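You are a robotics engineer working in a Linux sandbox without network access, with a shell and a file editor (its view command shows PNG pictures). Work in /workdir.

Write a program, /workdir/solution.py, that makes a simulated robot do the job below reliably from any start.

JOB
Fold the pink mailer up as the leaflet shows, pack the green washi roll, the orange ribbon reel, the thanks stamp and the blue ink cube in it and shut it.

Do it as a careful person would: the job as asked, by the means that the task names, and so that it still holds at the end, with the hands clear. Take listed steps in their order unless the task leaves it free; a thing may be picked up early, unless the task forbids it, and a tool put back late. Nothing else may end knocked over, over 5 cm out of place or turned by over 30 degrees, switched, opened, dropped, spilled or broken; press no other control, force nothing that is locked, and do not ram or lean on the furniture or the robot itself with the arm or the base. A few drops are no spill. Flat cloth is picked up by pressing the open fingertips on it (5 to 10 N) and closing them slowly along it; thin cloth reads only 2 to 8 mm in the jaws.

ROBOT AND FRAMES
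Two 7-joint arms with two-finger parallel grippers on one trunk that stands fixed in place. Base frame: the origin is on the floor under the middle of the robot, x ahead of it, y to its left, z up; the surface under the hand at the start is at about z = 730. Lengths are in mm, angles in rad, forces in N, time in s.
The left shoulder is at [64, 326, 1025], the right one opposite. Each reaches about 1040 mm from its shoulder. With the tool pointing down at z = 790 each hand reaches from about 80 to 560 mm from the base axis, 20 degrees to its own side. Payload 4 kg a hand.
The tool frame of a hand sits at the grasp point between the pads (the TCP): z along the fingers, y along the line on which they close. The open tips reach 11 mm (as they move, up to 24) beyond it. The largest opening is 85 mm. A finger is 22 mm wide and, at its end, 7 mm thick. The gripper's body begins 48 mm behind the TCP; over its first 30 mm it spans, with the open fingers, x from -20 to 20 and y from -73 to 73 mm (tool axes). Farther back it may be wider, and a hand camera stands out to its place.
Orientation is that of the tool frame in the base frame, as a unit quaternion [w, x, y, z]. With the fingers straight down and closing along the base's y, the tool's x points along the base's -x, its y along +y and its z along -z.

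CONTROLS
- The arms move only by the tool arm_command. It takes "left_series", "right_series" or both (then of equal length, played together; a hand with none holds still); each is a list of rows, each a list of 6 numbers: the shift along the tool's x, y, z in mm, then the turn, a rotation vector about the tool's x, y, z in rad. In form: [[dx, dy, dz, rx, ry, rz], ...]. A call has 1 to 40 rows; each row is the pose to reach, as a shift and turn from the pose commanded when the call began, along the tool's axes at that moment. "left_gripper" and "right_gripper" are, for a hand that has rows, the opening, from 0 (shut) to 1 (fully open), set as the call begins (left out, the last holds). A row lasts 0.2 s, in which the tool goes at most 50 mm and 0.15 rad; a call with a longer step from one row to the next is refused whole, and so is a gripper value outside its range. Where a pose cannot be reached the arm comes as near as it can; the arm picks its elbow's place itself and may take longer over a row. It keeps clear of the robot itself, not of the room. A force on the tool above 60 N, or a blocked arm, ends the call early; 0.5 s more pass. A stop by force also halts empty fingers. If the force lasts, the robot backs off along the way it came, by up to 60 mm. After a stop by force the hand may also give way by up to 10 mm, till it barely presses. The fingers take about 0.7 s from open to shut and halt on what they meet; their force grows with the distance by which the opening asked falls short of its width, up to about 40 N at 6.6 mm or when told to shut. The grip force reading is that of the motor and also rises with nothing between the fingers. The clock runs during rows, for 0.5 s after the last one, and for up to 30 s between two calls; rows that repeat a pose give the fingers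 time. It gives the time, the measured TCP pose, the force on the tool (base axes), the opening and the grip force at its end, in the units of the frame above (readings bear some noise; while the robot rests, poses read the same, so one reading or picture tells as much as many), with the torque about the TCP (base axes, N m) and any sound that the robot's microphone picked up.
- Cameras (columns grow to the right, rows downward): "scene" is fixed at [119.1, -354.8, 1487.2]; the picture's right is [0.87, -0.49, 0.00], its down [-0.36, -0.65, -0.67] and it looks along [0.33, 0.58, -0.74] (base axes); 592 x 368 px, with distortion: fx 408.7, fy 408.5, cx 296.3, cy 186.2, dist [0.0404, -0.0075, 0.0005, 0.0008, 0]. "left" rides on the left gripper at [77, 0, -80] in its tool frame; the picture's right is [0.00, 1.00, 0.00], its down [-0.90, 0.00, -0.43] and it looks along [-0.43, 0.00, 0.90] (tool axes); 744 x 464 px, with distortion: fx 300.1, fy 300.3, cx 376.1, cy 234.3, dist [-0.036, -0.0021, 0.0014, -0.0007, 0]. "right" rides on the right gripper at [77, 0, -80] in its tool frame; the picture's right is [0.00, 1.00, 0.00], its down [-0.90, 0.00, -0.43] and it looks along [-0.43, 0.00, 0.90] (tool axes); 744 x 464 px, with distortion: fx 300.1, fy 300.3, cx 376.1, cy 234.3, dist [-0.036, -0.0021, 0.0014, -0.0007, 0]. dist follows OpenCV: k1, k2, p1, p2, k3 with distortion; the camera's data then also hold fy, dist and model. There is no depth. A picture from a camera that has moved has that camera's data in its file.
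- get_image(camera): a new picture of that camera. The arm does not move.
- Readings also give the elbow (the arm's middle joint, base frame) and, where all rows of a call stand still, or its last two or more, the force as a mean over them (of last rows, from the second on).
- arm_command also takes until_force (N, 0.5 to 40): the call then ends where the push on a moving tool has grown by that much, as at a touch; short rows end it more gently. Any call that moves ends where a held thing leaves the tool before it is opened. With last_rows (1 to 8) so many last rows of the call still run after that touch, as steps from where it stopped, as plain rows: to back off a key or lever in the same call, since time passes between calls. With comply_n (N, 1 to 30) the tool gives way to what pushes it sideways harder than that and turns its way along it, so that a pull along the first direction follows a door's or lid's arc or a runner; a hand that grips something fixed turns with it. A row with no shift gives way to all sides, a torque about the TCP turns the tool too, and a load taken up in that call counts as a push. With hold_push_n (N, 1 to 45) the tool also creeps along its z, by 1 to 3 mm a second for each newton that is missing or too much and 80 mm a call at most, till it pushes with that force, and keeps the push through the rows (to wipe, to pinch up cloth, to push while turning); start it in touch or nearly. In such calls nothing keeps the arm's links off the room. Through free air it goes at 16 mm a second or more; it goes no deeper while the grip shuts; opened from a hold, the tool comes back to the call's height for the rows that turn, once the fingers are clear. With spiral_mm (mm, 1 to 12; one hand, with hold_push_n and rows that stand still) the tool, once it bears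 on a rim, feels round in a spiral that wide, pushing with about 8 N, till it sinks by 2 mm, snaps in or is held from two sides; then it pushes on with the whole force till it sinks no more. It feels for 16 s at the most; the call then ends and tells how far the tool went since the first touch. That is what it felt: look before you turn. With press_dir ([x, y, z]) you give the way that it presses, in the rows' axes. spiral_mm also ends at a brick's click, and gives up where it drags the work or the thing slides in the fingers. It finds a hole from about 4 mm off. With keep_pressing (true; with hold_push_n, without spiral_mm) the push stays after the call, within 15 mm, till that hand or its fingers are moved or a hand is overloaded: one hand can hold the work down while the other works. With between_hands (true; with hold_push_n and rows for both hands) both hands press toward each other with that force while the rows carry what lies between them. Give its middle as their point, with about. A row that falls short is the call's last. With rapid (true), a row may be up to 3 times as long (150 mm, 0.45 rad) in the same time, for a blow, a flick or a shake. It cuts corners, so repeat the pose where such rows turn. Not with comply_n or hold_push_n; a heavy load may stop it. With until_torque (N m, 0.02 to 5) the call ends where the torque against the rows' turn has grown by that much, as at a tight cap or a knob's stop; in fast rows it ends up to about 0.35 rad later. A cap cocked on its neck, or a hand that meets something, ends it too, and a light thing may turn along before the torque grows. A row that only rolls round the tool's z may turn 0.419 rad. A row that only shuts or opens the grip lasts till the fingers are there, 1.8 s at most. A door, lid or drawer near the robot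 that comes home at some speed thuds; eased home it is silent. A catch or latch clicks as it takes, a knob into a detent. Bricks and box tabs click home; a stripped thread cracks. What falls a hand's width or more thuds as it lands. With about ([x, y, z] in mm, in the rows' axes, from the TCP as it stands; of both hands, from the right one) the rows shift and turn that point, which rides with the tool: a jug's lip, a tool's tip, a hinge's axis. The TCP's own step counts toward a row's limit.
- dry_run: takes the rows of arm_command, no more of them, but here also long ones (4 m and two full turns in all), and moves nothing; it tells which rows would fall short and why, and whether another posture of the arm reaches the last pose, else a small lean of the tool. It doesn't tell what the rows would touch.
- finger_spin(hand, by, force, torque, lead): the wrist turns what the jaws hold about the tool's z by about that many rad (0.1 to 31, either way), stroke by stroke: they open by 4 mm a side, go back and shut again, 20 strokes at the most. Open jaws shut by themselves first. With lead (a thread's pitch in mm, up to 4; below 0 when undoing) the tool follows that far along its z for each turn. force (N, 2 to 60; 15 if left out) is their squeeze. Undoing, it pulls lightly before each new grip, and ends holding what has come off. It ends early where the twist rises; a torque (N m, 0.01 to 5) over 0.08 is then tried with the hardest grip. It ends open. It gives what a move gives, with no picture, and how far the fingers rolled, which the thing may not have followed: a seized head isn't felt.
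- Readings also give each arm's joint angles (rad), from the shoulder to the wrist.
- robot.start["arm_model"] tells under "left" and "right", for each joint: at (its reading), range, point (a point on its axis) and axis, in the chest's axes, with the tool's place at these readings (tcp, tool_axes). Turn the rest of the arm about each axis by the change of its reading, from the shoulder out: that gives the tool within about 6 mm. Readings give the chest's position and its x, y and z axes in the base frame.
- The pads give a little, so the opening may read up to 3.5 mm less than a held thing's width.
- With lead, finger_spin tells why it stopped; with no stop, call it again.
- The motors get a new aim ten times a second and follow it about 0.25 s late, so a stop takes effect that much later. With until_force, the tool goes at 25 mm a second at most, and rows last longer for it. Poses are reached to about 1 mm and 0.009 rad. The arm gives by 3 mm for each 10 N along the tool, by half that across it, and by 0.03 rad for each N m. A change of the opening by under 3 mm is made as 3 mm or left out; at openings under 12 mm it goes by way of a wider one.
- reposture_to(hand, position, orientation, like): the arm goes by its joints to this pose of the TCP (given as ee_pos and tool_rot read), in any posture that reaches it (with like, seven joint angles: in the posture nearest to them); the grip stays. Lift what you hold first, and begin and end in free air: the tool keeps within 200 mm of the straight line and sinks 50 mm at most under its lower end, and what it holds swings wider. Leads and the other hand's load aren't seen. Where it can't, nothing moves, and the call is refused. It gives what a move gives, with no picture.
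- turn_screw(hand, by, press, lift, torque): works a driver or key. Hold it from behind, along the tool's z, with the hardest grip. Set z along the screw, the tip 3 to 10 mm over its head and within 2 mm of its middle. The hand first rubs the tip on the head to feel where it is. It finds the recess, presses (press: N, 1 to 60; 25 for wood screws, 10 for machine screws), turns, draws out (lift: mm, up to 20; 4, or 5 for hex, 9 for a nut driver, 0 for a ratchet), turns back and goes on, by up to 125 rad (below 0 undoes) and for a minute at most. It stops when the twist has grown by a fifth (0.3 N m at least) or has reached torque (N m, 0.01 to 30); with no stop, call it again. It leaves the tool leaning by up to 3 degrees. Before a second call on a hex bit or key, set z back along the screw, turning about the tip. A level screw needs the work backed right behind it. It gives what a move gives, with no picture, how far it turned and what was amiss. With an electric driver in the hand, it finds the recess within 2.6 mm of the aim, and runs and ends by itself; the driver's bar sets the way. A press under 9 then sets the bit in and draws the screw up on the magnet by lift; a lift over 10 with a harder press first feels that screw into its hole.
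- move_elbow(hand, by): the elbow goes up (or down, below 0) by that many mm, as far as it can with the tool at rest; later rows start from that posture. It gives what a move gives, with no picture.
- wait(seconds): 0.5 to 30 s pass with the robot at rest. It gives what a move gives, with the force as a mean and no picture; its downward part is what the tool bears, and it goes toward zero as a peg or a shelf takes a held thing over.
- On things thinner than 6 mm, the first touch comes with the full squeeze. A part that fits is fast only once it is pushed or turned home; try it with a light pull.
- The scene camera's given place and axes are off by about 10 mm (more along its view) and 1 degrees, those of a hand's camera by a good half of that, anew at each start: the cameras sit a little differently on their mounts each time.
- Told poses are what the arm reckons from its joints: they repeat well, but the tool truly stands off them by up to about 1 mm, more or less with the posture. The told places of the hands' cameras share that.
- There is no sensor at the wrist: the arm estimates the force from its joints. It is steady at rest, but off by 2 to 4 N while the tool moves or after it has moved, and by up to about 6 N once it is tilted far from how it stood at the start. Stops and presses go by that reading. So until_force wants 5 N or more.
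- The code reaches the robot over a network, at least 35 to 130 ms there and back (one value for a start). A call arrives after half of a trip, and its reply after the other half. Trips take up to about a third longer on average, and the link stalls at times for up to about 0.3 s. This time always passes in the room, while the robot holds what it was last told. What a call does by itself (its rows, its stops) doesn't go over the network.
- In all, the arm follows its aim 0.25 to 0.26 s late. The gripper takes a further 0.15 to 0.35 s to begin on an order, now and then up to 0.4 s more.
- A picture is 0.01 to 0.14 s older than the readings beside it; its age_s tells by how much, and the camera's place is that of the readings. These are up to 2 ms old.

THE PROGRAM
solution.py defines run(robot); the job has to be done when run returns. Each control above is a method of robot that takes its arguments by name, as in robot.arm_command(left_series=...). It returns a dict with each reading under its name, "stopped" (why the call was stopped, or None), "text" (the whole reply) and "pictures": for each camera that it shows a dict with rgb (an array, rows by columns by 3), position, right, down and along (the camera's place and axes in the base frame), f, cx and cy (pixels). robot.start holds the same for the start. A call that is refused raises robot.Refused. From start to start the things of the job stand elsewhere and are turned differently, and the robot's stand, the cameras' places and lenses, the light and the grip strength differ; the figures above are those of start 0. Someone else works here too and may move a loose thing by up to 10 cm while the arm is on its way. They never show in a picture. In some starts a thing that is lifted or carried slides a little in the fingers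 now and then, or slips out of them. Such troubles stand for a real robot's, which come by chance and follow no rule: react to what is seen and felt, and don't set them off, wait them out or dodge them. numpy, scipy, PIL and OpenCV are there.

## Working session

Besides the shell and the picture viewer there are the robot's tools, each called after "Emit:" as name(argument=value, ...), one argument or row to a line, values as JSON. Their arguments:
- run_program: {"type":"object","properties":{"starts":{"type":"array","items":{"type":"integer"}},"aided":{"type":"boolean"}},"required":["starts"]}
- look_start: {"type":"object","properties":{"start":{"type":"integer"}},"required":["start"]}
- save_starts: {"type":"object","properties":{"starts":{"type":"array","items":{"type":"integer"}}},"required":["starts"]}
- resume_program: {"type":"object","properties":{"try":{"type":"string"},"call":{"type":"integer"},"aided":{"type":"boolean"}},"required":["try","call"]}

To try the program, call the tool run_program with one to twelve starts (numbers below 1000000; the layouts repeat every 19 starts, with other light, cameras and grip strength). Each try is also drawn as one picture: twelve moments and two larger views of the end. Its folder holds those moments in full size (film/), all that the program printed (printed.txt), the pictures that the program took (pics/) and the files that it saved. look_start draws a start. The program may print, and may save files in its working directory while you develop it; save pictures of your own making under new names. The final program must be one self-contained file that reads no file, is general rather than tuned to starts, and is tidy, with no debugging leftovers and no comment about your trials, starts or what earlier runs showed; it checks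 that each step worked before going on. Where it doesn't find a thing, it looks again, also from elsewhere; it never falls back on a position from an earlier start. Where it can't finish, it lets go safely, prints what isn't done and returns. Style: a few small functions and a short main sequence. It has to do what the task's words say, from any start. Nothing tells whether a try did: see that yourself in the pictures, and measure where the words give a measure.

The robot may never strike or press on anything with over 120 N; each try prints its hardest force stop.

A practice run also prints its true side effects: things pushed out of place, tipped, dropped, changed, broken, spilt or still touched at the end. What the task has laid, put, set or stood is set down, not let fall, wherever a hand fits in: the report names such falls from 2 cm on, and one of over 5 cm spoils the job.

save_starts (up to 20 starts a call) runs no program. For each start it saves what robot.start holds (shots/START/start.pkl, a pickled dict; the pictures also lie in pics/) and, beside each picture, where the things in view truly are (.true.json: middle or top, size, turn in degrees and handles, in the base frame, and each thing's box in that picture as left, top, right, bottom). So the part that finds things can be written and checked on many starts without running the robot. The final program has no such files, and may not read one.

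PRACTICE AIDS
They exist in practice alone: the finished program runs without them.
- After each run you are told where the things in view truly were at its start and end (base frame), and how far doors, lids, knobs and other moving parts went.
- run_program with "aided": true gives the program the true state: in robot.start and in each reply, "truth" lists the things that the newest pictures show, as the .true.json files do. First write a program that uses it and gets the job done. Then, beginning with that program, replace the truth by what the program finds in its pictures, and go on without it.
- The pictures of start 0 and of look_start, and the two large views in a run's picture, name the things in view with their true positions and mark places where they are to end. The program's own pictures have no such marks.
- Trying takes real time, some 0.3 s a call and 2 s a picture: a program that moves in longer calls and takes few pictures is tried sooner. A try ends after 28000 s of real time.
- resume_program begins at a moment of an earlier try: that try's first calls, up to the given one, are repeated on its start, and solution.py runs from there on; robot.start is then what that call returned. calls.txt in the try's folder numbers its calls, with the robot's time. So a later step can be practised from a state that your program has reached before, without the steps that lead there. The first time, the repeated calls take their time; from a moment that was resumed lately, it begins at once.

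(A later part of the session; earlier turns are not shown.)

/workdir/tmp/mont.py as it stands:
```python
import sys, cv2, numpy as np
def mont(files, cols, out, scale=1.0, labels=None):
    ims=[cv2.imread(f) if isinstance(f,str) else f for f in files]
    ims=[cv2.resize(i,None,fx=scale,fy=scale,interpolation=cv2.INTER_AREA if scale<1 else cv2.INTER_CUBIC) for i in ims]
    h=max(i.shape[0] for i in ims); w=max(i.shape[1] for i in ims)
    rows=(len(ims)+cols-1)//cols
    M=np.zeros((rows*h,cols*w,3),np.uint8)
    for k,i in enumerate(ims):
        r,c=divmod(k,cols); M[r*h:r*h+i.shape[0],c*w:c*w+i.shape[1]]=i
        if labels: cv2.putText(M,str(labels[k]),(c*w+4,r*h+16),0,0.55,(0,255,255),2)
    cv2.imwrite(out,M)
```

```bash
cd /workdir && cat dev/st.py
```

```text
def hold(b,B,h,p,head,lean,n=28,back=0.2,high=150):
    b.move(**{h:[B([p[0],p[1],high],head,lean),B([p[0],p[1],30],head,lean),B([p[0],p[1],10],head,lean)],h+'_gripper':0})
    press(b,h,n,back)
def edge_lift(b,B,h,hinge,out,r,head,push,top):
    """out: unit vector from the hinge to the free edge"""
    hinge=np.array(hinge,float); out=np.array(out,float); lean=-8*out[:2]
    P=lambda d,z:B.touch(hinge+out*d+z*Z,-out,head,lean)
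    b.move(**{h:[P(r+8,15),P(r+8,3),P(r+8,-.7),P(r,-.7),P(r-4,-.7),P(r-8,-.7),P(r-8,-4)]})
    b.move(**{h:b.cmd[h]},hold=5,hold_push_n=push,press_dir=B.R@-out); rep(b,B,'pushed')
    b.cmd[h]=P(r,-4)
    for t0,t1,d in top:
        b.move(**{h:[P(r*cos(t),r*sin(t)) for t in np.arange(t0,t1+1,3)]},hold_push_n=push,press_dir=B.R@(-out*cos(d)-Z*sin(d))); rep(b,B,f'lift{t1}',[h])
        p=b.cmd[h]; b.cmd[h]=P(r*cos(t1),r*sin(t1))
    b.cmd[h]=p
def front_wall(b):
    B=getbox(b)
    b.posture('left',np.array([450,330,980,45,0,0.]),[0,.4,0,1.5,0,1.3,1.0])
    if b.cmd['right'][3]<0: b.posture('right',np.array([420,-150,980,120,0,0.]),[0,.4,0,1.5,0,1.3,1.5])
    H=lambda z:np.r_[B([36,-10,z],0)[:3],30,10,28]
    b.move(left=[H(100),H(10)],right=[B([-142,-30,120],90,(8,0)),B([-142,-30,30],90,(8,0))],left_gripper=0,right_gripper=0)
    press(b,'left',28,0); rep(b,B,'held')
    edge_lift(b,B,'right',(-64,-30,0),-X,62.5,90,17,[(0,57,20)])
    b.move(right=[b.shift('right',B.R@[-8,0,12]),b.shift('right',B.R@[-70,0,20])],step=20); rep(b,B,'off')
    B=getbox(b); t0=ang(b,'F')
    if t0<12: raise SystemExit
    P=lambda u,z:B.touch([u,-45,z],X,90,(-5,0))
    b.move(right=[P(-64-62.5*cos(t0)-16,max(62.5*sin(t0)-20,3))]+[P(-66-62.5*cos(t),max(62.5*sin(t)-20,3)) for t in np.arange(t0,91,7)]+[P(-63-42*cos(t),42*sin(t)) for t in range(100,131,10)]); rep(b,B,'over')
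    b.move(right=[P(-60,45),P(-100,45),P(-95,100)]); release(b,'left',120); rep(b,B,'rest')
def G(B,z,u=-64): return B([u,-45,z],90,(0,-30))
def drag(b):
    B=getbox(b); t0=ang(b,'F')
    C=Box(max(B.o[0]-65,350),305,0)
    u=-64-35*cos(t0)
    b.move(right=[G(B,95,u),G(B,20,u)],right_gripper=0.7,left=[C([118,-10,190],0,(25,25))]); 
    b.move(right=G(B,20,u),right_gripper=0,hold=3); rep(b,B,'grip')
    if ang(b,'F')<80: raise SystemExit
    b.move(right=[G(Box(C.o[0],C.o[1],B.yaw),20.5),G(C,20.5)],step=20,astep=4); rep(b,C,'dragged')
    return C
def book(b,B):
    hold(b,B,'left',(116,-10),0,(20,25),high=100); rep(b,B,'held')
    def A(t):
        c=np.array([64-128*cos(t),0,128*sin(t)]); q=B.turned(G(B,20.5),[-64,0,0],Y,t*.22); q[:3]+=B.R@(c-[-64,0,0]); return q
    b.move(right=[A(t) for t in range(10,91,10)]+[A(t) for t in (80,68,56,44)]); rep(b,B,'back')
    b.move(left=[b.shift('left',25*Z),B([140,120,110],0,(15,30)),B([120,200,200],30,(10,30))]); rep(b,B,'free')
    C=Box(410,305,0)
    b.move(right=[A(t) for t in (33,22,11,0)]+[G(C,20.5)]); rep(b,C,'laid')
    b.move(right=b.cmd['right'],right_gripper=0.7,hold=2); rep(b,C,'let go')
def lid_swing(b,top=152):
    B=getbox(b); t0=ang(b,'B')
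    H=lambda z:B([0,-200,z],90,(0,-28),off=(0,0,-short(60)))
    def S(t,back=0,up=0):
        r=np.interp(t,[90,150],[222,150]); lean=(np.interp(t,[30,90],[-8,0]),15)
        if t<=90: return B.touch([64+244*cos(t)+2+back,-20,244*sin(t)-25+up],-X,180,lean)
        return B.touch([64+r*cos(t)+2*sin(t),-20,r*sin(t)-2*cos(t)+up],-X,180,lean)
    b.move(right=[G(B,110),H(110),H(30),H(12)],left=[S(t0,-70,90),S(t0,24,55),S(t0,24)])
    press(b,'right',25,0.2); rep(b,B,'held',joints=True)
    for ts in (np.arange(t0,91,9),(99,108,117),(126,135),(144,top)):
        b.move(left=[S(t) for t in ts]); rep(b,B,f'swing{ts[-1]}')
    b.pic('scene','swing')
    b.move(left=[S(t) for t in (150,138,126,114,102,90,80,70)]+[S(70,15,80)]); rep(b,B,'rest')
def base_hold(b,B,h,u=20):
    s=1 if h=='left' else -1
    hold(b,B,h,(u,14*s),180,(-10,22*s),25,high=130); rep(b,B,'held')
def front_over(b,top=165):
    B=getbox(b); t0=ang(b,'F')
    def P(t,back=0):
        if t<=90: return B.touch([-66-62.5*cos(t)-back,-45,max(62.5*sin(t)-20,3)],X,180,(-5,-20))
        return B.touch([-64-45*cos(t)-1.5*sin(t),-45,45*sin(t)+1.5-1.5*cos(t)],X,180,(-5,-20))
    release(b,'right',100)
    b.move(left=[B([100,20,290],180,(-5,20)),B([0,20,290],180,(-10,22)),B([10,14,150],180,(-10,22))],right=B([-130,-100,110],180,(-5,-20)),right_gripper=0)
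    B=getbox(b); base_hold(b,B,'left')
    b.move(right=[P(t0,15)+[0,0,50,0,0,0],P(t0,15)]+[P(t) for t in np.arange(t0,131,10)]); rep(b,B,'over')
    b.move(right=[P(t) for t in (140,150,160,top)]); rep(b,B,'over')
    b.move(right=[P(t) for t in (155,140,125,110,95,80,65)]+[P(65)+[0,0,60,0,0,0]]); rep(b,B,'rest')
def ears(b,s):
    B=getbox(b); h='left' if s>0 else 'right'
    for e in (-1,1):
        def E(f,t=28,r=44):
            d=np.array([-e*sin(f),s*cos(f),0]); n=np.array([-e*cos(f),-s*sin(f),0])
            lean=(np.interp(f,[20,80,140],[0,-10,-16]) if e>0 else 0,s*np.interp(f,[20,130],[46 if e>0 else 25,20]))
            return B.touch(np.array([e*64,s*95,t])+r*d-1.5*n,n,180,lean)
        start=E(0); start[:3]+=B.R@[e*45,0,0]
        out=start.copy(); out[:3]+=B.R@[0,s*(70 if e>0 else 20),60]
        b.move(**{h:[out,start]}); rep(b,B,'behind',[h])
        b.move(**{h:[E(-15)]+[E(f) for f in range(0,151,15)]}); rep(b,B,f'ear{s}{e}',[h])
        b.move(**{h:[E(120),E(90),E(60),B([e*10,s*190,100],180,(0,s*30))]}); rep(b,B,'rest',[])
def swap(b,h):
    """hand h takes over the holding"""
    o='left' if h=='right' else 'right'; s=1 if o=='left' else -1; B=getbox(b)
    b.move(**{o:[b.shift(o,[0,0,110]),B([-30,s*170,130],180,(-5,s*22))]})
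    base_hold(b,getbox(b),h,5)
def side_wall(b,s):
    h='left' if s>0 else 'right'; B=getbox(b)
    b.move(**{h:[B([0,s*245,110],180,(0,-8*s)),B([0,s*245,30],180,(0,-8*s))],h+'_gripper':0})
    edge_lift(b,B,h,(0,s*165,0),s*Y,65,180,12,[(0,45,20),(48,84,65),(87,120,100)]); b.pic('scene','lifted')
    b.move(**{h:[b.shift(h,[0,0,25]),B([0,s*225,85],180)]}); rep(b,B,'off'); B=getbox(b)
def raise_outer(b,s):
    h='left' if s>0 else 'right'; B=getbox(b); K='L' if s>0 else 'R'
    al=ang(b,K+'i')+ang(b,K+'t')
    def G(o,a,r=38):
        return B([0,s*(98+70*cos(o)+r*cos(o+a)),1.5+70*sin(o)+r*sin(o+a)],180,(0,s*(90-o-a)))
    b.move(**{h:[G(0,al,90),G(0,al)],h+'_gripper':.5}); rep(b,B,'at',[h])
    b.move(**{h:G(0,al),h+'_gripper':0},hold=3); rep(b,B,'pinch',[h])
    b.move(**{h:[G(o,al+(55-al)*min(o/30,1)) for o in range(6,55,6)]}); rep(b,B,'lift',joints=True)
    b.move(**{h:[G(o,60) for o in (44,34,24)]}); rep(b,B,'down',[h])
    b.move(**{h:b.cmd[h],h+'_gripper':.5},hold=2); rep(b,B,'let go',[h])
    b.move(**{h:G(24,60,90)}); rep(b,B,'rest',[h])
def QQ(B,s):
    def Q(v,z,lam,w,u=0,pitch=0): return B([u,s*(v-w/2*cos(lam)),z+w/2*sin(lam)],180,(0,s*lam),off=(0,0,-short(w)),pitch=pitch)
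    return Q
O=lambda t,r=52:(98+r*cos(t)+2*sin(t),r*sin(t)-2*cos(t))
def outer_up(b,s):
    h='left' if s>0 else 'right'; B=getbox(b); Q=QQ(B,s)
    b.move(**{h:[Q(230,100,35,85),Q(215,45,45,85),Q(185,16,48,85)],h+'_gripper':1}); rep(b,B,'ready',joints=True)
    b.move(**{h:Q(*O(18),50,85)},step=15); rep(b,B,'under',[h])
    b.move(**{h:[Q(*O(t),50,85) for t in range(26,99,8)]}); rep(b,B,'o98',[h])
    b.move(**{h:[Q(*O(80),50,85),Q(*O(60),50,85),Q(*O(48),50,85),Q(*O(48,130),50,85)]}); rep(b,B,'rest',[h])
    b.move(**{h:Q(*O(48,115),50,44),h+'_gripper':44/85},hold=2)
def crank_pose(B,s,v,z,w): return B([0,s*v,z],-90*s,(-2,6*s),off=(0,0,-short(w)))
def crank_on(b,s):
    h='left' if s>0 else 'right'; B=getbox(b); K='L' if s>0 else 'R'
    f=(ang(b,K+'Fe')+ang(b,K+'Be'))/2
    C=lambda v,z,w:crank_pose(B,s,v,z,w)
    v0=95+50*cos(f)
    b.move(**{h:[b.shift(h,120*Z),C(v0,130,85)]}); rep(b,B,'high',[h])
    b.move(**{h:C(v0,80,85),h+'_gripper':1},hold=2); rep(b,B,'over',[h])
    b.move(**{h:C(v0-2,62,85)},step=6); rep(b,B,'on',[h])
def crank(b,s):
    h='left' if s>0 else 'right'; B=getbox(b)
    for w,z,v in ((72,58,106),(58,54,101),(44,49,97),(32,43,93)):
        b.move(**{h:crank_pose(B,s,v,z,w),h+'_gripper':w/85},hold=2); rep(b,B,f'w{w}',[h])
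    b.pic(h,'crank')
def funnel1(b,s):
    h='left' if s>0 else 'right'; B=getbox(b); Q=QQ(B,s)
    b.move(**{h:[Q(*O(t,r),50,44,20,10) for t,r in ((36,110),(34,75),(42,58),(55,54),(75,54))]},step=15); rep(b,B,f'o75')
def funnel2(b,s):
    h='left' if s>0 else 'right'; B=getbox(b); Q=QQ(B,s)
    b.move(**{h:[Q(*O(90,52),50,44,20,12)]+[Q(100,z,lam,44,22,p) for z,lam,p in ((42,35,18),(36,25,24),(32,15,30),(28,0,37))]},step=12,astep=5); rep(b,B,'wedge',joints=True)
    for w in (32,22,14,0): b.move(**{h:Q(100,27,0,max(w,10),22,37),h+'_gripper':w/85},hold=1); rep(b,B,f'w{w}',[h])
def bear(b,h,n):
    for k in range(6):
        lack=n-b.force(h)[2]
        if lack<3 or 'click' in b.last['text']: break
        b.move(**{h:b.shift(h,-min(lack/2.6,10)*Z)},step=4)
def palm(b,s):
    h='left' if s>0 else 'right'; B=getbox(b); Q=QQ(B,s)
    for w in (9,12,0):
        b.move(**{h:Q(100,24,0,10,22,37),h+'_gripper':w/85},hold=2); rep(b,B,'loose',[h]); print(b.last[h+'_grasp_force'],b.last[h+'_gripper_width'])
        b.move(**{h:Q(100,10,0,10,22,37)},step=5); rep(b,B,'palm',[h])
        for n in (30,40,46,52):
            if 'click' not in b.last['text']: bear(b,h,n); rep(b,B,'palm',[h])
        if 'click' in b.last['text']: break
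    b.move(**{h:Q(99.5,16,0,10,22,37)},step=8); rep(b,B,'eased',[h])
    b.move(**{h:b.cmd[h],h+'_gripper':0}); rep(b,B,'eased',[h])
def second(b):
    B=getbox(b); C=Box(492,290,0)
    b.move(left=[b.shift('left',80*Z),B([0,230,140],180,(0,20))]); rep(b,B,'uncrank')
    b.move(right=QQ(C,-1)(99.5,16,0,10,22,37),step=30); rep(b,C,'dragged',joints=True)
    outer_up(b,1); funnel1(b,1); funnel2(b,1); palm(b,1)
def lid_frame(b):
    """lid hinge (u, z) and the lid's lean toward the front"""
    Bk=ang(b,'B'); return 64+63*cos(Bk),1.5+63*sin(Bk),Bk+ang(b,'lid')-90
def let_go(b,h):
    s=1 if h=='left' else -1; B=getbox(b); Q=QQ(B,s)
    b.move(**{h:Q(99.5,18,0,10,22,37),h+'_gripper':22/85},hold=1)
    b.move(**{h:[Q(99.5,30,0,10,8,25),Q(99.5,85,0,10,-5,10),B([-20,s*170,130],180,(-10,s*20))]}); rep(b,B,'let go',[h])
def wing(b,s):
    h='left' if s>0 else 'right'; B=getbox(b); u0,z0,th=lid_frame(b); z=104; uh=u0-(z-z0)*np.tan(np.radians(th))
    def W(u,v,w): return B([u+w/2,s*(v+8),z-6],90*s,(0,s*50),off=(0,0,-short(w)))   # u: inner face of the front finger, v: its innermost corner
    b.move(**{h:[W(uh-60,180,44),W(uh+25,175,44),W(uh+25,125,44)],h+'_gripper':44/85}); rep(b,B,'behind',joints=True)
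    b.move(**{h:[W(uh+8*cos(f)-40*sin(f),87+40*cos(f)+2,44) for f in range(0,91,15)]},step=15); rep(b,B,'w90')
    b.move(**{h:W(uh-38,70,44)},step=10); rep(b,B,'in');b.move(**{h:W(uh-33,50,40),h+'_gripper':40/85},step=10); rep(b,B,'in')
    for w in (30,20,10,0):
        b.move(**{h:W(uh+4-max(w,6),50,max(w,6)),h+'_gripper':w/85},hold=2); rep(b,B,f'w{w}')
    b.pic('scene','wing'+h); b.pic(h,'wingh'+h)
    for w in (20,44,78):
        b.move(**{h:W(uh+6-w,50,w),h+'_gripper':w/85},hold=2); rep(b,B,f'w{w}')
    b.move(**{h:W(uh+6-78,160,78)}); rep(b,B,'rest')
def WG(B,s,z,w=10): return B([-28-(z-36)*.36,s*95,z],180,(-20,0),off=(0,0,-short(w)))
def grip_wall(b,s):
    h='left' if s>0 else 'right'; B=getbox(b)
    b.move(**{h:[B([-50,s*190,130],180,(-12,s*15)),WG(B,s,95),WG(B,s,36)],h+'_gripper':.4})
    b.move(**{h:b.cmd[h],h+'_gripper':0}); rep(b,B,'gripped')
def leave_wall(b,s):
    h='left' if s>0 else 'right'; B=getbox(b)
    b.move(**{h:b.cmd[h],h+'_gripper':.35})
    b.move(**{h:[WG(B,s,95),B([-50,s*230,160],180,(-12,s*20))]}); rep(b,B,'left wall')
def TW(B,uh,zh,th,f,back=0,r=26,t=62):
    return B.turned(B([uh,-48-back*sin(t),zh+r+back*cos(t)],-90,(0,-t)),[uh,0,zh],-Y,th+f)
def tuck(b,top=105):
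    B=getbox(b); u0,z0,th=lid_frame(b); uh,zh=u0-125*sin(th),z0+125*cos(th); T=lambda f,back=0:TW(B,uh,zh,th,f,back)
    b.move(right=[B([-30,-170,270],-90,(0,-30)),T(0,80),T(0)],right_gripper=.6); rep(b,B,'at tuck',joints=True)
    b.move(right=T(0),right_gripper=0); rep(b,B,'pinch')
    b.move(right=[T(f) for f in range(10,51,10)]); rep(b,B,'twist',joints=True)
    b.move(right=[T(f) for f in np.linspace(60,top,6)]); rep(b,B,'twist',joints=True); b.pic('scene','twist')
    b.move(right=[T(f) for f in np.linspace(top-10,55,5)]); rep(b,B,'back')
    b.move(right=b.cmd['right'],right_gripper=.4); b.move(right=[T(55,70),B([-10,-190,140],-90,(-10,-50))]); rep(b,B,'rest')
def SD(B,L,lean,w=44,v=0,side=36,front=False):
    """the rear (or front) fingertip's inner corner at L=(u,z), the jaws' line tilted by lean"""
    p=B([L[0],v,L[1]],-90,(0,-side),off=(11,w/2 if front else -w/2,-short(w)))
    return B.turned(p,[L[0],0,L[1]],Y,lean)
def LP(th,r): return np.array([64-r*sin(th)+1.5*cos(th),64.5+r*cos(th)+1.5*sin(th)])
def TP(th,f,r): return LP(th,125)-1.5*np.array([cos(th),sin(th)])+np.array([-r*sin(th+f)+1.5*cos(th+f),r*cos(th+f)+1.5*sin(th+f)])
def BS(B,back,z): return B([65.5+9.5+back,10,z-14],0,(0,32),off=(0,0,-short(60)),pitch=30)
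def close_lid(b):
    B=getbox(b); th=lid_frame(b)[2]; w=39; S=lambda L,lean:SD(B,L,lean,w); T=lambda f,r,lean:SD(B,TP(th,f,r),lean,w,front=True)
    b.move(left=b.cmd['left'],left_gripper=.35)
    b.move(left=[WG(B,1,95),B([-20,220,130],150,(0,20)),B([110,220,110],20,(20,10)),BS(B,30,70),BS(B,8,48),BS(B,0,48)],right=B([-10,-170,260],-90,(0,-36)),left_gripper=60/85,right_gripper=w/85); rep(b,B,'backstop',joints=True)
    b.move(right=[T(20,70,0),T(35,42,0)]); rep(b,B,'over',joints=True)
    b.move(right=[T(50,41,0),T(65,39,0),T(80,37,3)],step=15); rep(b,B,'in')
    b.move(right=[T(95,35,12),T(114,34,33-th)],step=15); rep(b,B,'seated',joints=True); b.pic('right','seated')
    for t0,t1 in ((th+3,22),(26,40),(44,56),(60,69)):
        b.move(right=[T0(B,t,w) for t in np.linspace(t0,t1,4)],step=15); rep(b,B,f'lid{t1}')
    b.pic('right','lid69')
    b.move(right=[S(LP(73,96),-22),S(LP(80,103),-10)],step=15); rep(b,B,'lid80',joints=True)
    b.move(right=[S(LP(93,103),-10)],step=10); rep(b,B,'lid93')
    b.move(right=[b.shift('right',[0,0,40]),b.shift('right',[-20,-20,100])]); rep(b,B,'done'); b.pic('right','done')
    b.move(left=[BS(B,20,70),BS(B,20,160)]); rep(b,B,'done')
def T0(B,t,w): return SD(B,TP(t,114,34),33-t,w,front=True)
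```

```bash
cd /workdir && cat dev/e1.py dev/p.sh dev/m.sh; ls runs | tr '\n' ' '; echo; cat runs/040_start0/log.txt | cut -c1-230 | head -150
```

```text
def run(robot):
    b=Bot(robot); B=getbox(b); rep(b,B,'start')
    close_lid(b); b.pic('scene','end'); b.r.wait(seconds=5); b.last=b.r.wait(seconds=5); b.pic('scene'); rep(b,B,'end')
#!/bin/bash
d=$(ls -d /workdir/runs/* | tail -1); echo $d; cut -c1-${2:-300} $d/log.txt | tail -${1:-100}
#!/bin/bash
# montage of named pictures of the last run: m.sh cols scale names...
d=$(ls -d /workdir/runs/* | tail -1); c=$1; s=$2; shift; shift
python - "$d" $c $s "$@" <<'P'
import sys; sys.path.insert(0,'/workdir/tmp')
from mont import mont
d=sys.argv[1]; mont([f'{d}/{n}.png' for n in sys.argv[4:]],int(sys.argv[2]),'/workdir/tmp/m.png',float(sys.argv[3]),sys.argv[4:])
P
002_start13 003_start1 004_start16 005_start16 006_start5 007_start5 008_start5 009_start5 010_start5 011_start5 012_start0 012_start17 012_start9 013_start17 014_start9 015_start9 016_start9 017_start9 018_start9 019_start0 019_start9 020_start0 021_start0 022_start0 023_start0 024_start0 025_start0 026_start0 027_start0 028_start0 029_start0 030_start0 031_start0 032_start0 033_start0 034_start0 035_start0 036_start0 037_start0 038_start0 039_start0 040_start0 041_start0 042_start0 043_start0 044_start0 045_start0 046_start0 
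[start] t=232 l:(-2,95,46) e(-1,-0,3) F(-2,-1,9) w32 r:(24,-95,26) e(0,0,0) F(-1,-1,-0) w9 | box(0,0,1) y0 t0 LFe=87 LBe=82 RFe=90 RBe=90 Lo=22 Li=59 Ro=90 Rt=57 Ri=122 
[loose] t=234 r:(23,-95,26) e(1,0,1) F(2,-2,3) w9 | box(-1,0,1) y0 t0 Rt=55 Ri=124 
24.4 9.2
[palm] t=236 r:(22,-94,18) e(-0,1,8) F(-5,-1,13) w11 | box(-1,0,1) y0 t0 Rt=56 Ri=122 
  TEXT ['stopped in row 1 (right hand): the held thing left the tool; the commanded pose is now the measured one']
STOPPED stopped in row 1 (right hand): the held thing left the tool; the commanded pose is now the measured one
[palm] t=243 r:(22,-94,15) e(0,1,19) F(-10,-6,32) w10 | box(-1,1,1) y0 t0 Rt=70 Ri=109 
  TEXT ['heard: click, click']
[palm] t=244 r:(22,-93,14) e(1,2,21) F(-10,-5,33) w10 | box(-1,1,1) y0 t0 Ro=90 Rt=88 Ri=92 
[eased] t=245 r:(23,-94,15) e(0,0,0) F(0,4,0) w10 | box(-1,1,1) y0 t0 
[eased] t=246 r:(23,-94,15) e(-0,-0,0) F(-1,3,-1) w9 | box(-1,0,2) y0 t0 
[uncrank] t=255 l:(0,230,139) e(0,0,0) F(-0,-1,-1) w32 r:(24,-94,15) e(-0,0,0) F(-0,0,-1) w9 | box(0,1,2) y0 t0 F=91 B=88 lid=7 
[dragged] t=256 l:(-89,250,139) e(0,-0,-0) F(-0,-1,-1) w32 q[-0.1  0.8  1.1  1.7 -0.8  1.5 -1.8] r:(21,-94,17) e(-1,1,1) F(-1,-0,-2) w9 q[1.5 1.1 0.7 1.4 0.  0.5 1.9] | box(-2,1,4) y0 t1 
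[ready] t=258 l:(0,145,38) e(0,-1,0) F(-0,-1,-0) w85 q[-0.3  1.1  0.7  1.5 -1.1  1.7 -1.8] r:(24,-95,17) e(-0,1,1) F(-1,-0,-1) w9 q[1.5 1.1 0.7 1.4 0.  0.5 1.9] | box(1,0,3) y0 t1 LFe=86 LBe=79 
[under] t=259 l:(-0,110,38) e(-0,0,-0) F(-0,2,-0) w85 | box(0,-1,3) y0 t1 Lo=21 Li=70 Ri=93 
[o98] t=262 l:(-0,56,76) e(-0,2,1) F(0,5,-2) w85 | box(1,-3,3) y0 t1 LFe=90 LBe=90 Lo=90 Ro=90 
[rest] t=264 l:(-0,148,119) e(-0,-0,-0) F(-2,-1,-1) w85 | box(0,0,3) y0 t1 B=87 Ro=90 
[o75] t=269 l:(20,97,67) e(-0,-1,0) F(-0,0,-1) w44 r:(23,-95,17) e(-0,0,1) F(-1,1,-1) w9 | box(0,0,4) y0 t1 LBe=88 Lo=74 Lt=2 Li=85 
[wedge] t=273 l:(24,79,29) e(0,1,3) F(1,3,6) w45 q[ 0.4  0.9  0.8  2.5 -2.4  1.  -0.7] r:(24,-96,16) e(-0,-0,0) F(-1,-2,-2) w9 q[1.5 1.1 0.7 1.4 0.  0.5 1.9] | box(0,-1,2) y0 t1 LBe=90 Lo=90 Lt=10 Li=130 Rt=87 
[w32] t=274 l:(22,83,27) e(-0,-1,1) F(1,3,2) w32 | box(0,-1,3) y1 t1 Lt=12 Li=140 
[w22] t=275 l:(22,88,27) e(0,-1,0) F(1,1,0) w24 | box(-1,0,3) y1 t1 Lt=24 Li=135 
[w14] t=277 l:(23,91,28) e(1,-2,0) F(0,-3,-1) w17 | box(0,0,3) y1 t1 Lt=40 Li=129 
[w0] t=279 l:(22,95,27) e(1,-0,-0) F(2,0,-1) w9 | box(0,-1,3) y1 t1 Lt=57 Li=123 
[loose] t=280 l:(22,94,25) e(1,-1,1) F(2,1,2) w10 | box(-1,0,3) y0 t1 Li=121 
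4.3 10.4
[palm] t=282 l:(22,95,18) e(1,-0,8) F(-2,2,18) w10 | box(-1,0,2) y0 t1 Lt=60 Li=119 
  TEXT ['heard: click, click']
[palm] t=283 l:(22,95,15) e(0,-0,10) F(-2,1,23) w10 | box(-1,0,2) y-1 t1 Lo=90 Lt=80 Li=99 
  TEXT ['stopped in row 2 (left hand): the held thing left the tool; the commanded pose is now the measured one']
STOPPED stopped in row 2 (left hand): the held thing left the tool; the commanded pose is now the measured one
[eased] t=285 l:(21,95,16) e(0,0,0) F(1,-0,2) w10 | box(-1,0,2) y-1 t0 
[eased] t=286 l:(22,95,16) e(1,-0,1) F(-1,1,0) w10 | box(-1,0,2) y-1 t0 Li=100 
```

```bash
cd /workdir && cat tmp/v1.py tmp/v2.py tmp/v3.py tmp/mont.py; cat dev/geo.py
```

```text
import sys,pickle,time,numpy as np,cv2
exec(open('/workdir/src/a_geom.py').read()+open('/workdir/src/b_see.py').read())
sys.path.insert(0,'/workdir/tmp')
from mont import mont
np.set_printoptions(precision=2,suppress=True,linewidth=200)
def draw(v,st):
    im=v.picture['rgb'][...,::-1].copy(); im[v.free==0]=im[v.free==0]//2+np.uint8([60,0,0])
    for n,(R,t) in placements(st).items(): cv2.polylines(im,[np.round(v.project(CORNERS[n]@R.T+t,st)*8).astype(np.int32)],True,(0,255,255),1,cv2.LINE_AA,3)
    for n,(p,px,nr) in v.edges(st,3).items():
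        for q in px: cv2.circle(im,tuple(np.round(q).astype(int).tolist()),1,(0,160,0),-1)
    return im
def blank_state(): return dict.fromkeys(['x','y','yaw',*list(PANELS)[1:],*mount('left'),*mount('right')],0.0)
if __name__=='__main__':
    A=pickle.load(open('/workdir/runs/003_start1/all.pkl','rb')); print(type(A),len(A)); print(A[0].keys() if isinstance(A[0],dict) else [type(x) for x in A[0]])
exec(open('/workdir/tmp/v1.py').read().split("if __name__")[0])
st=blank_state(); st.update(x=462,y=262,yaw=2)
S=pickle.load(open('shots/1/start.pkl','rb'))
views=[]
for n in ['all']+[f'b_{i}' for i in range(9)]:
    p=pickle.load(open(f'runs/003_start1/{n}.pkl','rb'))['pictures']['left']
    r=dict(S); Rc=np.array([p['right'],p['down'],p['along']]).T; T=Rc@np.array([[0,1,0],[-.9,0,-.43],[-.43,0,.9]]); T=Rotation.from_matrix(T)
    r['left_tool_rot']=np.roll(T.as_quat(),1); r['left_ee_pos']=p['position']-T.apply([77,0,-80]); r['right_ee_pos']=np.array([450,-350,1040.]); r['left_elbow']=np.array([200,500,1400.])
    views.append(View('left',p,r,st))
sp=dict(x=20,y=20,yaw=5,**dict(zip(mount('left'),[5,5,5,.6,.6,.6])))
t=time.time(); n=refine(st,views,sp,dict(st)); n=refine(st,views,sp,dict(st)); print(n,time.time()-t,{k:round(float(st[k]),2) for k in sp})
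res={}
for v in views:
    f=v.edges(st,4); m=v.misses(st,f); i=0; P=placements(st)
    for name in P:
        pts=f[name][0]; d=(pts@P[name][0].T+P[name][1]-v.camera(st)[0]); 
        for p,dd in zip(pts,d):
            k=np.argmin(np.linalg.norm(EDGES[name][0][:,:2]-p[:2],axis=1)); nn=EDGES[name][1][k]
            w=p@P[name][0].T+P[name][1]; g=(v.project(w+P[name][0]@nn,st)-v.project(w,st))@f[name][2][i-sum(len(f[x][0]) for x in list(P)[:list(P).index(name)])]
            res.setdefault((name,tuple(nn.round(2)[:2].tolist())),{}).setdefault(k,[]).append(-m[i]/g); i+=1
    print(len(m),np.median(np.abs(m)).round(2),end='; ')
print()
for (name,nn),d in res.items():
    if not name.startswith('right') : print(name,nn,' '.join(f'{np.median(x):.1f}' for k,x in sorted(d.items())))
mont([draw(v,st) for v in views[:2]],2,'tmp/m.png',1.2)
res=.25; us=np.arange(-135,320,res); vs=np.arange(-240,240,res)
R,t=placements(st)['base']; G=np.stack(np.meshgrid(us,vs)+(np.full((len(vs),len(us)),1.5),),-1)@R.T+t
acc=0;wt=0
for v in views[1:]:
    uv=v.project(G,st).astype(np.float32); w=cv2.remap(v.free.astype(np.float32),uv,None,1)/np.linalg.norm(G-v.camera(st)[0],axis=2)**6
    acc=acc+w[...,None]*cv2.remap(v.picture['rgb'].astype(np.float32),uv,None,cv2.INTER_CUBIC); wt=wt+w
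im=acc/(wt[...,None]+1e-30); mg=(im[...,0]+im[...,2])/2-im[...,1]; mk=np.uint8(mg>.5*np.median(mg[mg>25])+2)
c=max(cv2.findContours(mk,cv2.RETR_EXTERNAL,cv2.CHAIN_APPROX_NONE)[0],key=len); p=cv2.approxPolyDP(c,2.5,True)[:,0]*res+[us[0],vs[0]]
print(' '.join(f'({a:.1f},{b:.1f})' for a,b in p))
cv2.imwrite('tmp/m.png',cv2.resize(np.clip(im,0,255).astype(np.uint8)[...,::-1],None,fx=.55,fy=.55,interpolation=cv2.INTER_AREA))
exec(open('/workdir/tmp/v1.py').read().split("if __name__")[0]+open('/workdir/src/c_things.py').read())
import json
st=blank_state()
for i in range(19):
    S=pickle.load(open(f'shots/{i}/start.pkl','rb')); v=View('right',S['pictures']['right'],S,st); T={}
    for k in ('scene','right','left'):
        j=json.load(open(f'shots/{i}/pics/000_{k}.true.json'))
        for t in (j if isinstance(j,list) else j.get('things',j)): T[t['name']]=t
    out=[]; t0=time.time()
    for th in THINGS:
        p=find_thing(th,v,st,(440,-190),(220,280)); t=T[th.name]; px=v.project(np.array(t['centre'],float),st); vis=25<px[1]<440 and 25<px[0]<720
        out.append(('V ' if vis else '- ')+('None' if p is None else f"{p[0]-t['centre'][0]:.0f},{p[1]-t['centre'][1]:.0f},{((p[2]-t['yaw']+45)%90-45)*(th.repeat>0):.0f}"))
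    print(i,' | '.join(out),round(time.time()-t0,1))
import sys, cv2, numpy as np
def mont(files, cols, out, scale=1.0, labels=None):
    ims=[cv2.imread(f) if isinstance(f,str) else f for f in files]
    ims=[cv2.resize(i,None,fx=scale,fy=scale,interpolation=cv2.INTER_AREA if scale<1 else cv2.INTER_CUBIC) for i in ims]
    h=max(i.shape[0] for i in ims); w=max(i.shape[1] for i in ims)
    rows=(len(ims)+cols-1)//cols
    M=np.zeros((rows*h,cols*w,3),np.uint8)
    for k,i in enumerate(ims):
        r,c=divmod(k,cols); M[r*h:r*h+i.shape[0],c*w:c*w+i.shape[1]]=i
        if labels: cv2.putText(M,str(labels[k]),(c*w+4,r*h+16),0,0.55,(0,255,255),2)
    cv2.imwrite(out,M)
import numpy as np, sys, os, builtins
_d=os.getcwd(); os.chdir('/tmp'); sys.path.insert(0,'/workdir/dev')
from lib1 import *
os.chdir(_d); print=builtins.print
def sym(pts): return pts+[(u,-v) for u,v in pts[::-1]]
def blank():
    P={'base':(None,None,None,sym([(-64,98),(64,98)])),
       'F':('base',(-64,0),Y,sym([(-126.5,95),(-64,95)])),
       'B':('base',(64,0),-Y,sym([(64,95),(127,95)])),
       'lid':('B',(127,0),-Y,sym([(127,88),(252,88)])),
       'tuck':('lid',(252,0),-Y,sym([(252,83),(296,83),(308,70)]))}
    for k,s in (('L',1),('R',-1)):
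        m=lambda pts:[(u,s*v) for u,v in pts]
        ear=[(66,95),(124,95),(122,132),(110,155),(66,155)]
        P[k+'Fe']=('F',(0,s*95),s*X,m([(-u,v) for u,v in ear])); P[k+'Be']=('B',(0,s*95),s*X,m(ear))
        P[k+'o']=('base',(0,s*98),s*X,m([(-65,98),(65,98),(65,161),(-65,161)]))
        P[k+'t']=(k+'o',(0,s*161),s*X,m([(-61,161),(61,161),(61,168),(-61,168)]))
        P[k+'i']=(k+'t',(0,s*168),s*X,m([(-61,168),(61,168),(59,230),(-59,230)]))
        P[k+'w']=('lid',(0,s*87),s*X,m([(131,87),(245,87),(227,142),(185,142),(160,134),(140,115)]))
    return P
PAN=blank()
def frames(A):
    T={'base':(np.eye(3),np.zeros(3))}
    for k,(par,pt,ax,_) in PAN.items():
        if par: 
            R0,t0=T[par]; R=rot(ax,A.get(k,0)); c=np.r_[pt,1.5]; T[k]=(R0@R,t0+R0@(c-R@c))
    return T
def _samples(poly):
    poly=np.array(poly,np.float32); lo,hi=poly.min(0),poly.max(0)
    g=[(u,v) for u in np.arange(lo[0],hi[0],6) for v in np.arange(lo[1],hi[1],6) if cv2.pointPolygonTest(poly,(float(u),float(v)),False)>0]
    for a,b in zip(poly,np.roll(poly,1,0)): g+=list(np.linspace(a,b,int(np.linalg.norm(a-b)/3)+2))
    return np.c_[np.array(g),np.full(len(g),1.5)]
SAM={k:_samples(v[3]) for k,v in PAN.items()}
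def toolboxes(w):
    s=short(max(w,10))*(w>10); h=w/2; bx=[]
    for g in (1,-1):
        def add(n,x,y0,y1,h0,h1): bx.append((n,-x,x,*sorted((g*y0,g*y1)),h0,h1))
        add('tip',11,h,h+6.5,s,s+7); add('fing',11,h,h+12.5,s+7,s+40)
        add('link',14,h+2,h+24,s+40,s+46)
        e=67+6*w/85
        for k in range(6):
            f=(k+1)/6; add('link',17,(h+4)*(1-f),(h+34)*(1-f)+e*f,s+46+(46-s)*k/6,s+46+(46-s)*f)
        add('link',20,0,e,92,104)
    bx+=[('body',-20,20,-30,30,72,104),('body',-38,38,-45,45,104,175),('blk',-55,0,-25,25,104,149),('cam',55,100,-22,22,100,134),('cam',30,60,-15,15,120,149),('mod',35,80,-55,55,174,194),('wrist',-46,46,-46,46,150,380)]
    return bx
def local(pose,pts):
    q=(pts-pose[:3])@axes(pose); q[:,2]*=-1; return q
def dist(q,b):
    lo=np.array(b[1::2]); hi=np.array(b[2::2]); d=np.maximum(lo-q,q-hi)
    return (np.linalg.norm(np.maximum(d,0),axis=1)+np.minimum(d.max(1),0)).min()
def corners(pose,w,n=2):
    out={}
    for b in toolboxes(w):
        g=np.array(np.meshgrid(*[np.linspace(b[1+2*i],b[2+2*i],n) for i in range(3)])).reshape(3,-1).T*[1,1,-1]
        out.setdefault(b[0],[]).append(pose[:3]+g@axes(pose).T)
    return {k:np.vstack(v) for k,v in out.items()}
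def clr(pose,w,A,lim=8,other=None,skip=()):
    """pose in a Box(0,0,0) frame"""
    T=frames(A); res={}
    for k,S in SAM.items():
        if k in skip: continue
        q=local(pose,S@T[k][0].T+T[k][1]+[0,0,730])
        for b in toolboxes(w):
            d=dist(q,b)-1.5
            if d<lim: res[b[0],k]=min(d,res.get((b[0],k),99))
    for n,c in corners(pose,w).items():
        if n not in('tip','fing') and c[:,2].min()-730<30: res[n,'z']=c[:,2].min()-730
    if other:
        for n,c in corners(other[0],other[1],5).items():
            q=local(pose,c)
            for b in toolboxes(w):
                d=dist(q,b)
                if d<15: res[b[0],'o'+n]=min(d,res.get((b[0],'o'+n),99))
        wd=np.linalg.norm((pose[:3]-333*axes(pose)[:,2])-(other[0][:3]-333*axes(other[0])[:,2]))
        if wd<150: res['wrists','']=wd
    return ' '.join(f'{a}-{b}:{d:.0f}' for (a,b),d in res.items())
def reach(pose,h,xc,yc):
    wr=pose[:3]-333*axes(pose)[:,2]+[xc,yc,0]
    return np.linalg.norm(wr-([64,326,1025] if h=='left' else [61,-332,1025]))
def reaches(pose,h): return '/'.join(f'{reach(pose,h,*c):.0f}' for c in ((350,115),(350,305),(438,250),(400,305)))
B0=Box(0,0,0)
```

```bash
cd /workdir && for r in 027 028 ; do echo == $r; cut -c1-200 runs/${r}_start0/log.txt | sed 's/q\[[^]]*\]//g' | head -70; done
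```

```text
== 027
[start] t=37 l:(117,-9,190) e(0,0,0) F(-2,-0,-0) r:(-64,-45,21) e(0,0,0) F(2,2,2) w3 | box(1,1,2) y0 t0 F=90 
[held] t=41 l:(117,-9,6) e(-4,-0,9) F(-8,-0,28) r:(-64,-45,21) e(-0,0,-0) F(2,1,3) w3 | box(-0,1,2) y0 t0 
[back] t=44 l:(118,-9,6) e(-3,-0,9) F(-5,-1,27) r:(-25,-46,109) e(-0,-1,0) F(-1,-1,0) w3 | box(19,1,46) y0 t43 F=56 B=42 lid=1 
[free] t=47 l:(115,198,199) e(0,0,0) F(-1,-1,-0) r:(-25,-45,108) e(-1,0,-1) F(0,1,-1) w3 | box(19,1,46) y0 t42 F=58 B=41 
[laid] t=49 l:(71,197,199) e(-0,-0,-0) F(-2,-0,0) r:(-64,-44,21) e(-0,1,1) F(-2,2,4) w3 | box(0,3,2) y1 t0 F=90 B=29 
[let go] t=51 l:(71,197,199) e(0,-0,-0) F(-2,-0,0) r:(-64,-44,21) e(-0,1,0) F(-1,1,0) w60 | box(3,2,1) y1 t0 F=64 
[held] t=60 l:(315,-20,92) e(0,0,0) F(-0,-1,0)  r:(-0,-197,3) e(-2,-1,8) F(-4,-3,25) w61  | box(0,0,2) y0 t0 
[swing82.6] t=63 l:(110,-20,217) e(1,-0,-0) F(0,-1,1) r:(-0,-197,3) e(-2,-1,8) F(-4,-3,25) w61 | box(0,0,2) y1 t0 lid=8 tuck=2 
[swing117] t=64 l:(-8,-21,170) e(1,-1,0) F(-1,1,0) r:(-0,-197,3) e(-2,-1,8) F(-4,-3,25) w61 | box(0,0,2) y1 t0 lid=9 
[swing135] t=66 l:(-41,-20,120) e(1,-0,-0) F(0,-1,0) r:(-0,-197,3) e(-2,-1,8) F(-4,-3,25) w61 | box(0,0,2) y1 t0 lid=16 
[swing152] t=66 l:(-55,-21,72) e(1,-1,0) F(1,-0,2) r:(-0,-197,3) e(-2,-1,8) F(-4,-3,25) w61 | box(0,0,2) y1 t0 B=137 lid=26 RBe=-2 
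[rest] t=71 l:(177,-19,284) e(1,1,-0) F(-0,1,-0) r:(-0,-197,3) e(-2,-1,8) F(-4,-3,25) w61 | box(0,0,2) y1 t0 lid=9 
  TEXT ['stopped in row 3 (right hand): the held thing left the tool; the commanded pose is now the measured one']
STOPPED stopped in row 3 (right hand): the held thing left the tool; the commanded pose is now the measured one
[held] t=81 l:(20,15,4) e(-2,-1,8) F(-5,-1,24) r:(-130,-99,110) e(-1,-0,0) F(0,2,1) | box(0,0,1) y0 t0 B=65 LBe=-1 
[over] t=83 l:(20,15,5) e(-2,-1,8) F(-3,-2,24) r:(-53,-45,41) e(-2,-0,1) F(-6,-0,2) | box(0,0,1) y0 t0 F=122 
  TEXT ['stopped in row 4 (left hand): the force on the tool passed its limit at 60 N (the readings are from after the stop); the commanded pose is now the measured one']
STOPPED stopped in row 4 (left hand): the force on the tool passed its limit at 60 N (the readings are from after the stop); the commanded pose is now the measured one
[over] t=85 l:(21,17,5) e(-1,1,1) F(-2,2,3) r:(-38,-43,34) e(0,1,1) F(0,2,3) | box(6,2,1) y1 t0 F=134 B=63 lid=9 
[rest] t=87 l:(21,17,5) e(-1,0,1) F(-1,1,4) r:(-105,-45,94) e(0,0,0) F(-1,3,0) | box(7,2,1) y1 t0 F=72 LFe=-1 RFe=-1 
[behind] t=89 r:(-121,-139,28) e(0,0,-0) F(-2,1,0) | box(0,0,1) y0 t0 
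[ear-1-1] t=92 r:(-29,-64,28) e(1,0,-0) F(-1,1,0) | box(4,-0,1) y3 t0 F=69 RFe=147 
[rest] t=94 | box(4,-0,1) y3 t0 F=68 RFe=74 
[behind] t=96 r:(122,-139,28) e(1,-0,-0) F(-1,0,-1) | box(4,-0,1) y3 t0 
[ear-11] t=100 r:(31,-64,28) e(1,-0,-0) F(-1,2,1) | box(2,-0,1) y2 t0 B=64 RBe=134 
[rest] t=103 | box(2,-0,1) y2 t0 B=63 RBe=70 
[held] t=110 l:(-33,169,130) e(-1,-2,0) F(0,-1,-1) r:(7,-14,5) e(-2,-3,8) F(-4,-7,25) | box(0,0,1) y0 t0 
[behind] t=112 l:(-122,139,28) e(-1,-0,-0) F(-0,-0,0) | box(0,0,1) y0 t0 
[ear1-1] t=115 l:(-30,64,28) e(-0,-0,0) F(-0,1,0) | box(1,-0,1) y0 t0 F=71 LFe=141 
[rest] t=117 | box(1,1,1) y0 t0 F=70 LFe=71 
[behind] t=120 l:(121,139,27) e(-1,0,-1) F(-1,-0,-1) | box(1,1,1) y0 t0 
[ear11] t=123 l:(29,63,28) e(-1,-0,-0) F(-0,1,-0) | box(1,1,1) y0 t0 B=66 LBe=137 
[rest] t=126 | box(1,1,1) y0 t0 B=64 LBe=69 
== 028
[start] t=126 l:(9,188,99) e(0,0,0) F(-1,-1,0) r:(6,-14,5) e(-2,-4,9) F(-4,-7,26) | box(0,0,1) y0 t0 F=70 B=64 lid=8 LFe=71 LBe=69 RFe=74 RBe=70 
[pushed] t=132 l:(-0,235,0) e(-0,7,3) F(-1,13,10) r:(6,-14,5) e(-2,-3,9) F(-3,-6,25) | box(0,0,1) y0 t0 
[lift45] t=136 l:(-0,212,48) e(0,4,2) F(1,8,6) | box(0,0,1) y0 t0 Lt=13 Li=37 
[lift84] t=139 l:(-0,163,57) e(0,0,1) F(0,1,4) | box(0,0,1) y0 t0 Lt=8 Li=94 
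[lift120] t=142 l:(-0,127,31) e(-0,1,0) F(-0,2,1) | box(0,0,1) y0 t0 LFe=73 LBe=73 Lo=1 Lt=9 Li=141 
[off] t=144 l:(-1,226,86) e(0,0,0) F(0,-1,-1) r:(7,-14,5) e(-2,-3,9) F(-4,-6,26) | box(0,0,1) y0 t0 LFe=71 LBe=69 Lt=1 Li=72 
[at] t=146 l:(1,179,37) e(1,-0,-1) F(-0,-0,0) w43 | box(0,0,1) y0 t0 
[pinch] t=148 l:(0,179,36) e(0,-0,-1) F(-2,-0,-1) w3 | box(0,0,1) y0 t0 
[lift] t=150 l:(0,127,93) e(0,0,-1) F(-2,1,-2) w3  r:(7,-13,5) e(-2,-2,9) F(-2,-3,24)  | box(0,1,1) y0 t0 F=69 B=63 LFe=74 LBe
[down] t=152 l:(0,166,68) e(0,0,-0) F(-1,3,1) w3 | box(0,1,1) y0 t0 LFe=71 LBe=69 Lo=25 Lt=0 Li=59 
[let go] t=154 l:(1,166,67) e(1,-0,-1) F(1,1,1) w43 | box(0,1,1) y0 t0 Lo=24 
[rest] t=155 l:(0,171,119) e(0,-0,-1) F(0,0,0) w43 | box(0,1,1) y0 t0 
[ready] t=157 l:(1,146,37) e(1,-0,-1) F(-0,-0,-0) w85  r:(7,-14,5) e(-1,-2,9) F(-3,-5,26)  | box(0,0,1) y0 t0 
[under] t=159 l:(1,111,37) e(1,1,-1) F(-1,0,-1) w85 | box(0,0,1) y0 t0 Lo=23 Li=70 
[o98] t=162 l:(1,57,75) e(1,2,-1) F(-0,4,0) w85 | box(0,0,1) y0 t0 F=66 B=59 LFe=102 LBe=99 Lo=95 Li=68 
[rest] t=164 l:(1,148,118) e(1,-0,-1) F(-1,-1,-2) w85 | box(0,0,1) y0 t0 LFe=71 LBe=69 Lo=45 
[o52] t=166 l:(1,129,72) e(1,-1,-1) F(-1,-1,-0) w45 | box(0,0,1) y0 t0 Lt=2 Li=83 
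[o62] t=167 l:(1,114,67) e(1,2,-0) F(-0,2,2) w46 | box(0,0,1) y0 t0 LFe=78 LBe=75 Lo=66 Li=78 
[o75] t=168 l:(1,98,68) e(1,-0,-1) F(-2,1,-1) w45 | box(0,0,1) y0 t0 F=65 LFe=81 LBe=80 Lo=73 Li=78 
[o90] t=169 l:(1,85,66) e(1,1,-1) F(-2,2,-1) w45 | box(0,0,1) y0 t0 B=58 LFe=88 LBe=89 Lo=88 Lt=1 Li=71 
[f(100, 40, 30)] t=171 l:(1,79,60) e(1,-0,11) F(-6,4,27) w47 | box(0,0,1) y0 t0 B=60 LFe=100 LBe=98 Lo=95 Lt=4 Li=74 
[f(100, 32, 15)] t=173 l:(1,72,57) e(1,-6,21) F(-9,-8,53) w51 | box(0,0,1) y0 t0 B=61 LFe=100 Lt=1 Li=88 
  TEXT ['stopped in row 3 (left hand): the held thing left the tool; the commanded pose is now the measured one']
STOPPED stopped in row 3 (left hand): the held thing left the tool; the commanded pose is now the measured one
[f(100, 26, 3)] t=175 l:(3,82,36) e(-1,1,2) F(-3,2,7) w47 | box(0,1,1) y0 t0 B=62 Lt=2 Li=90 
```

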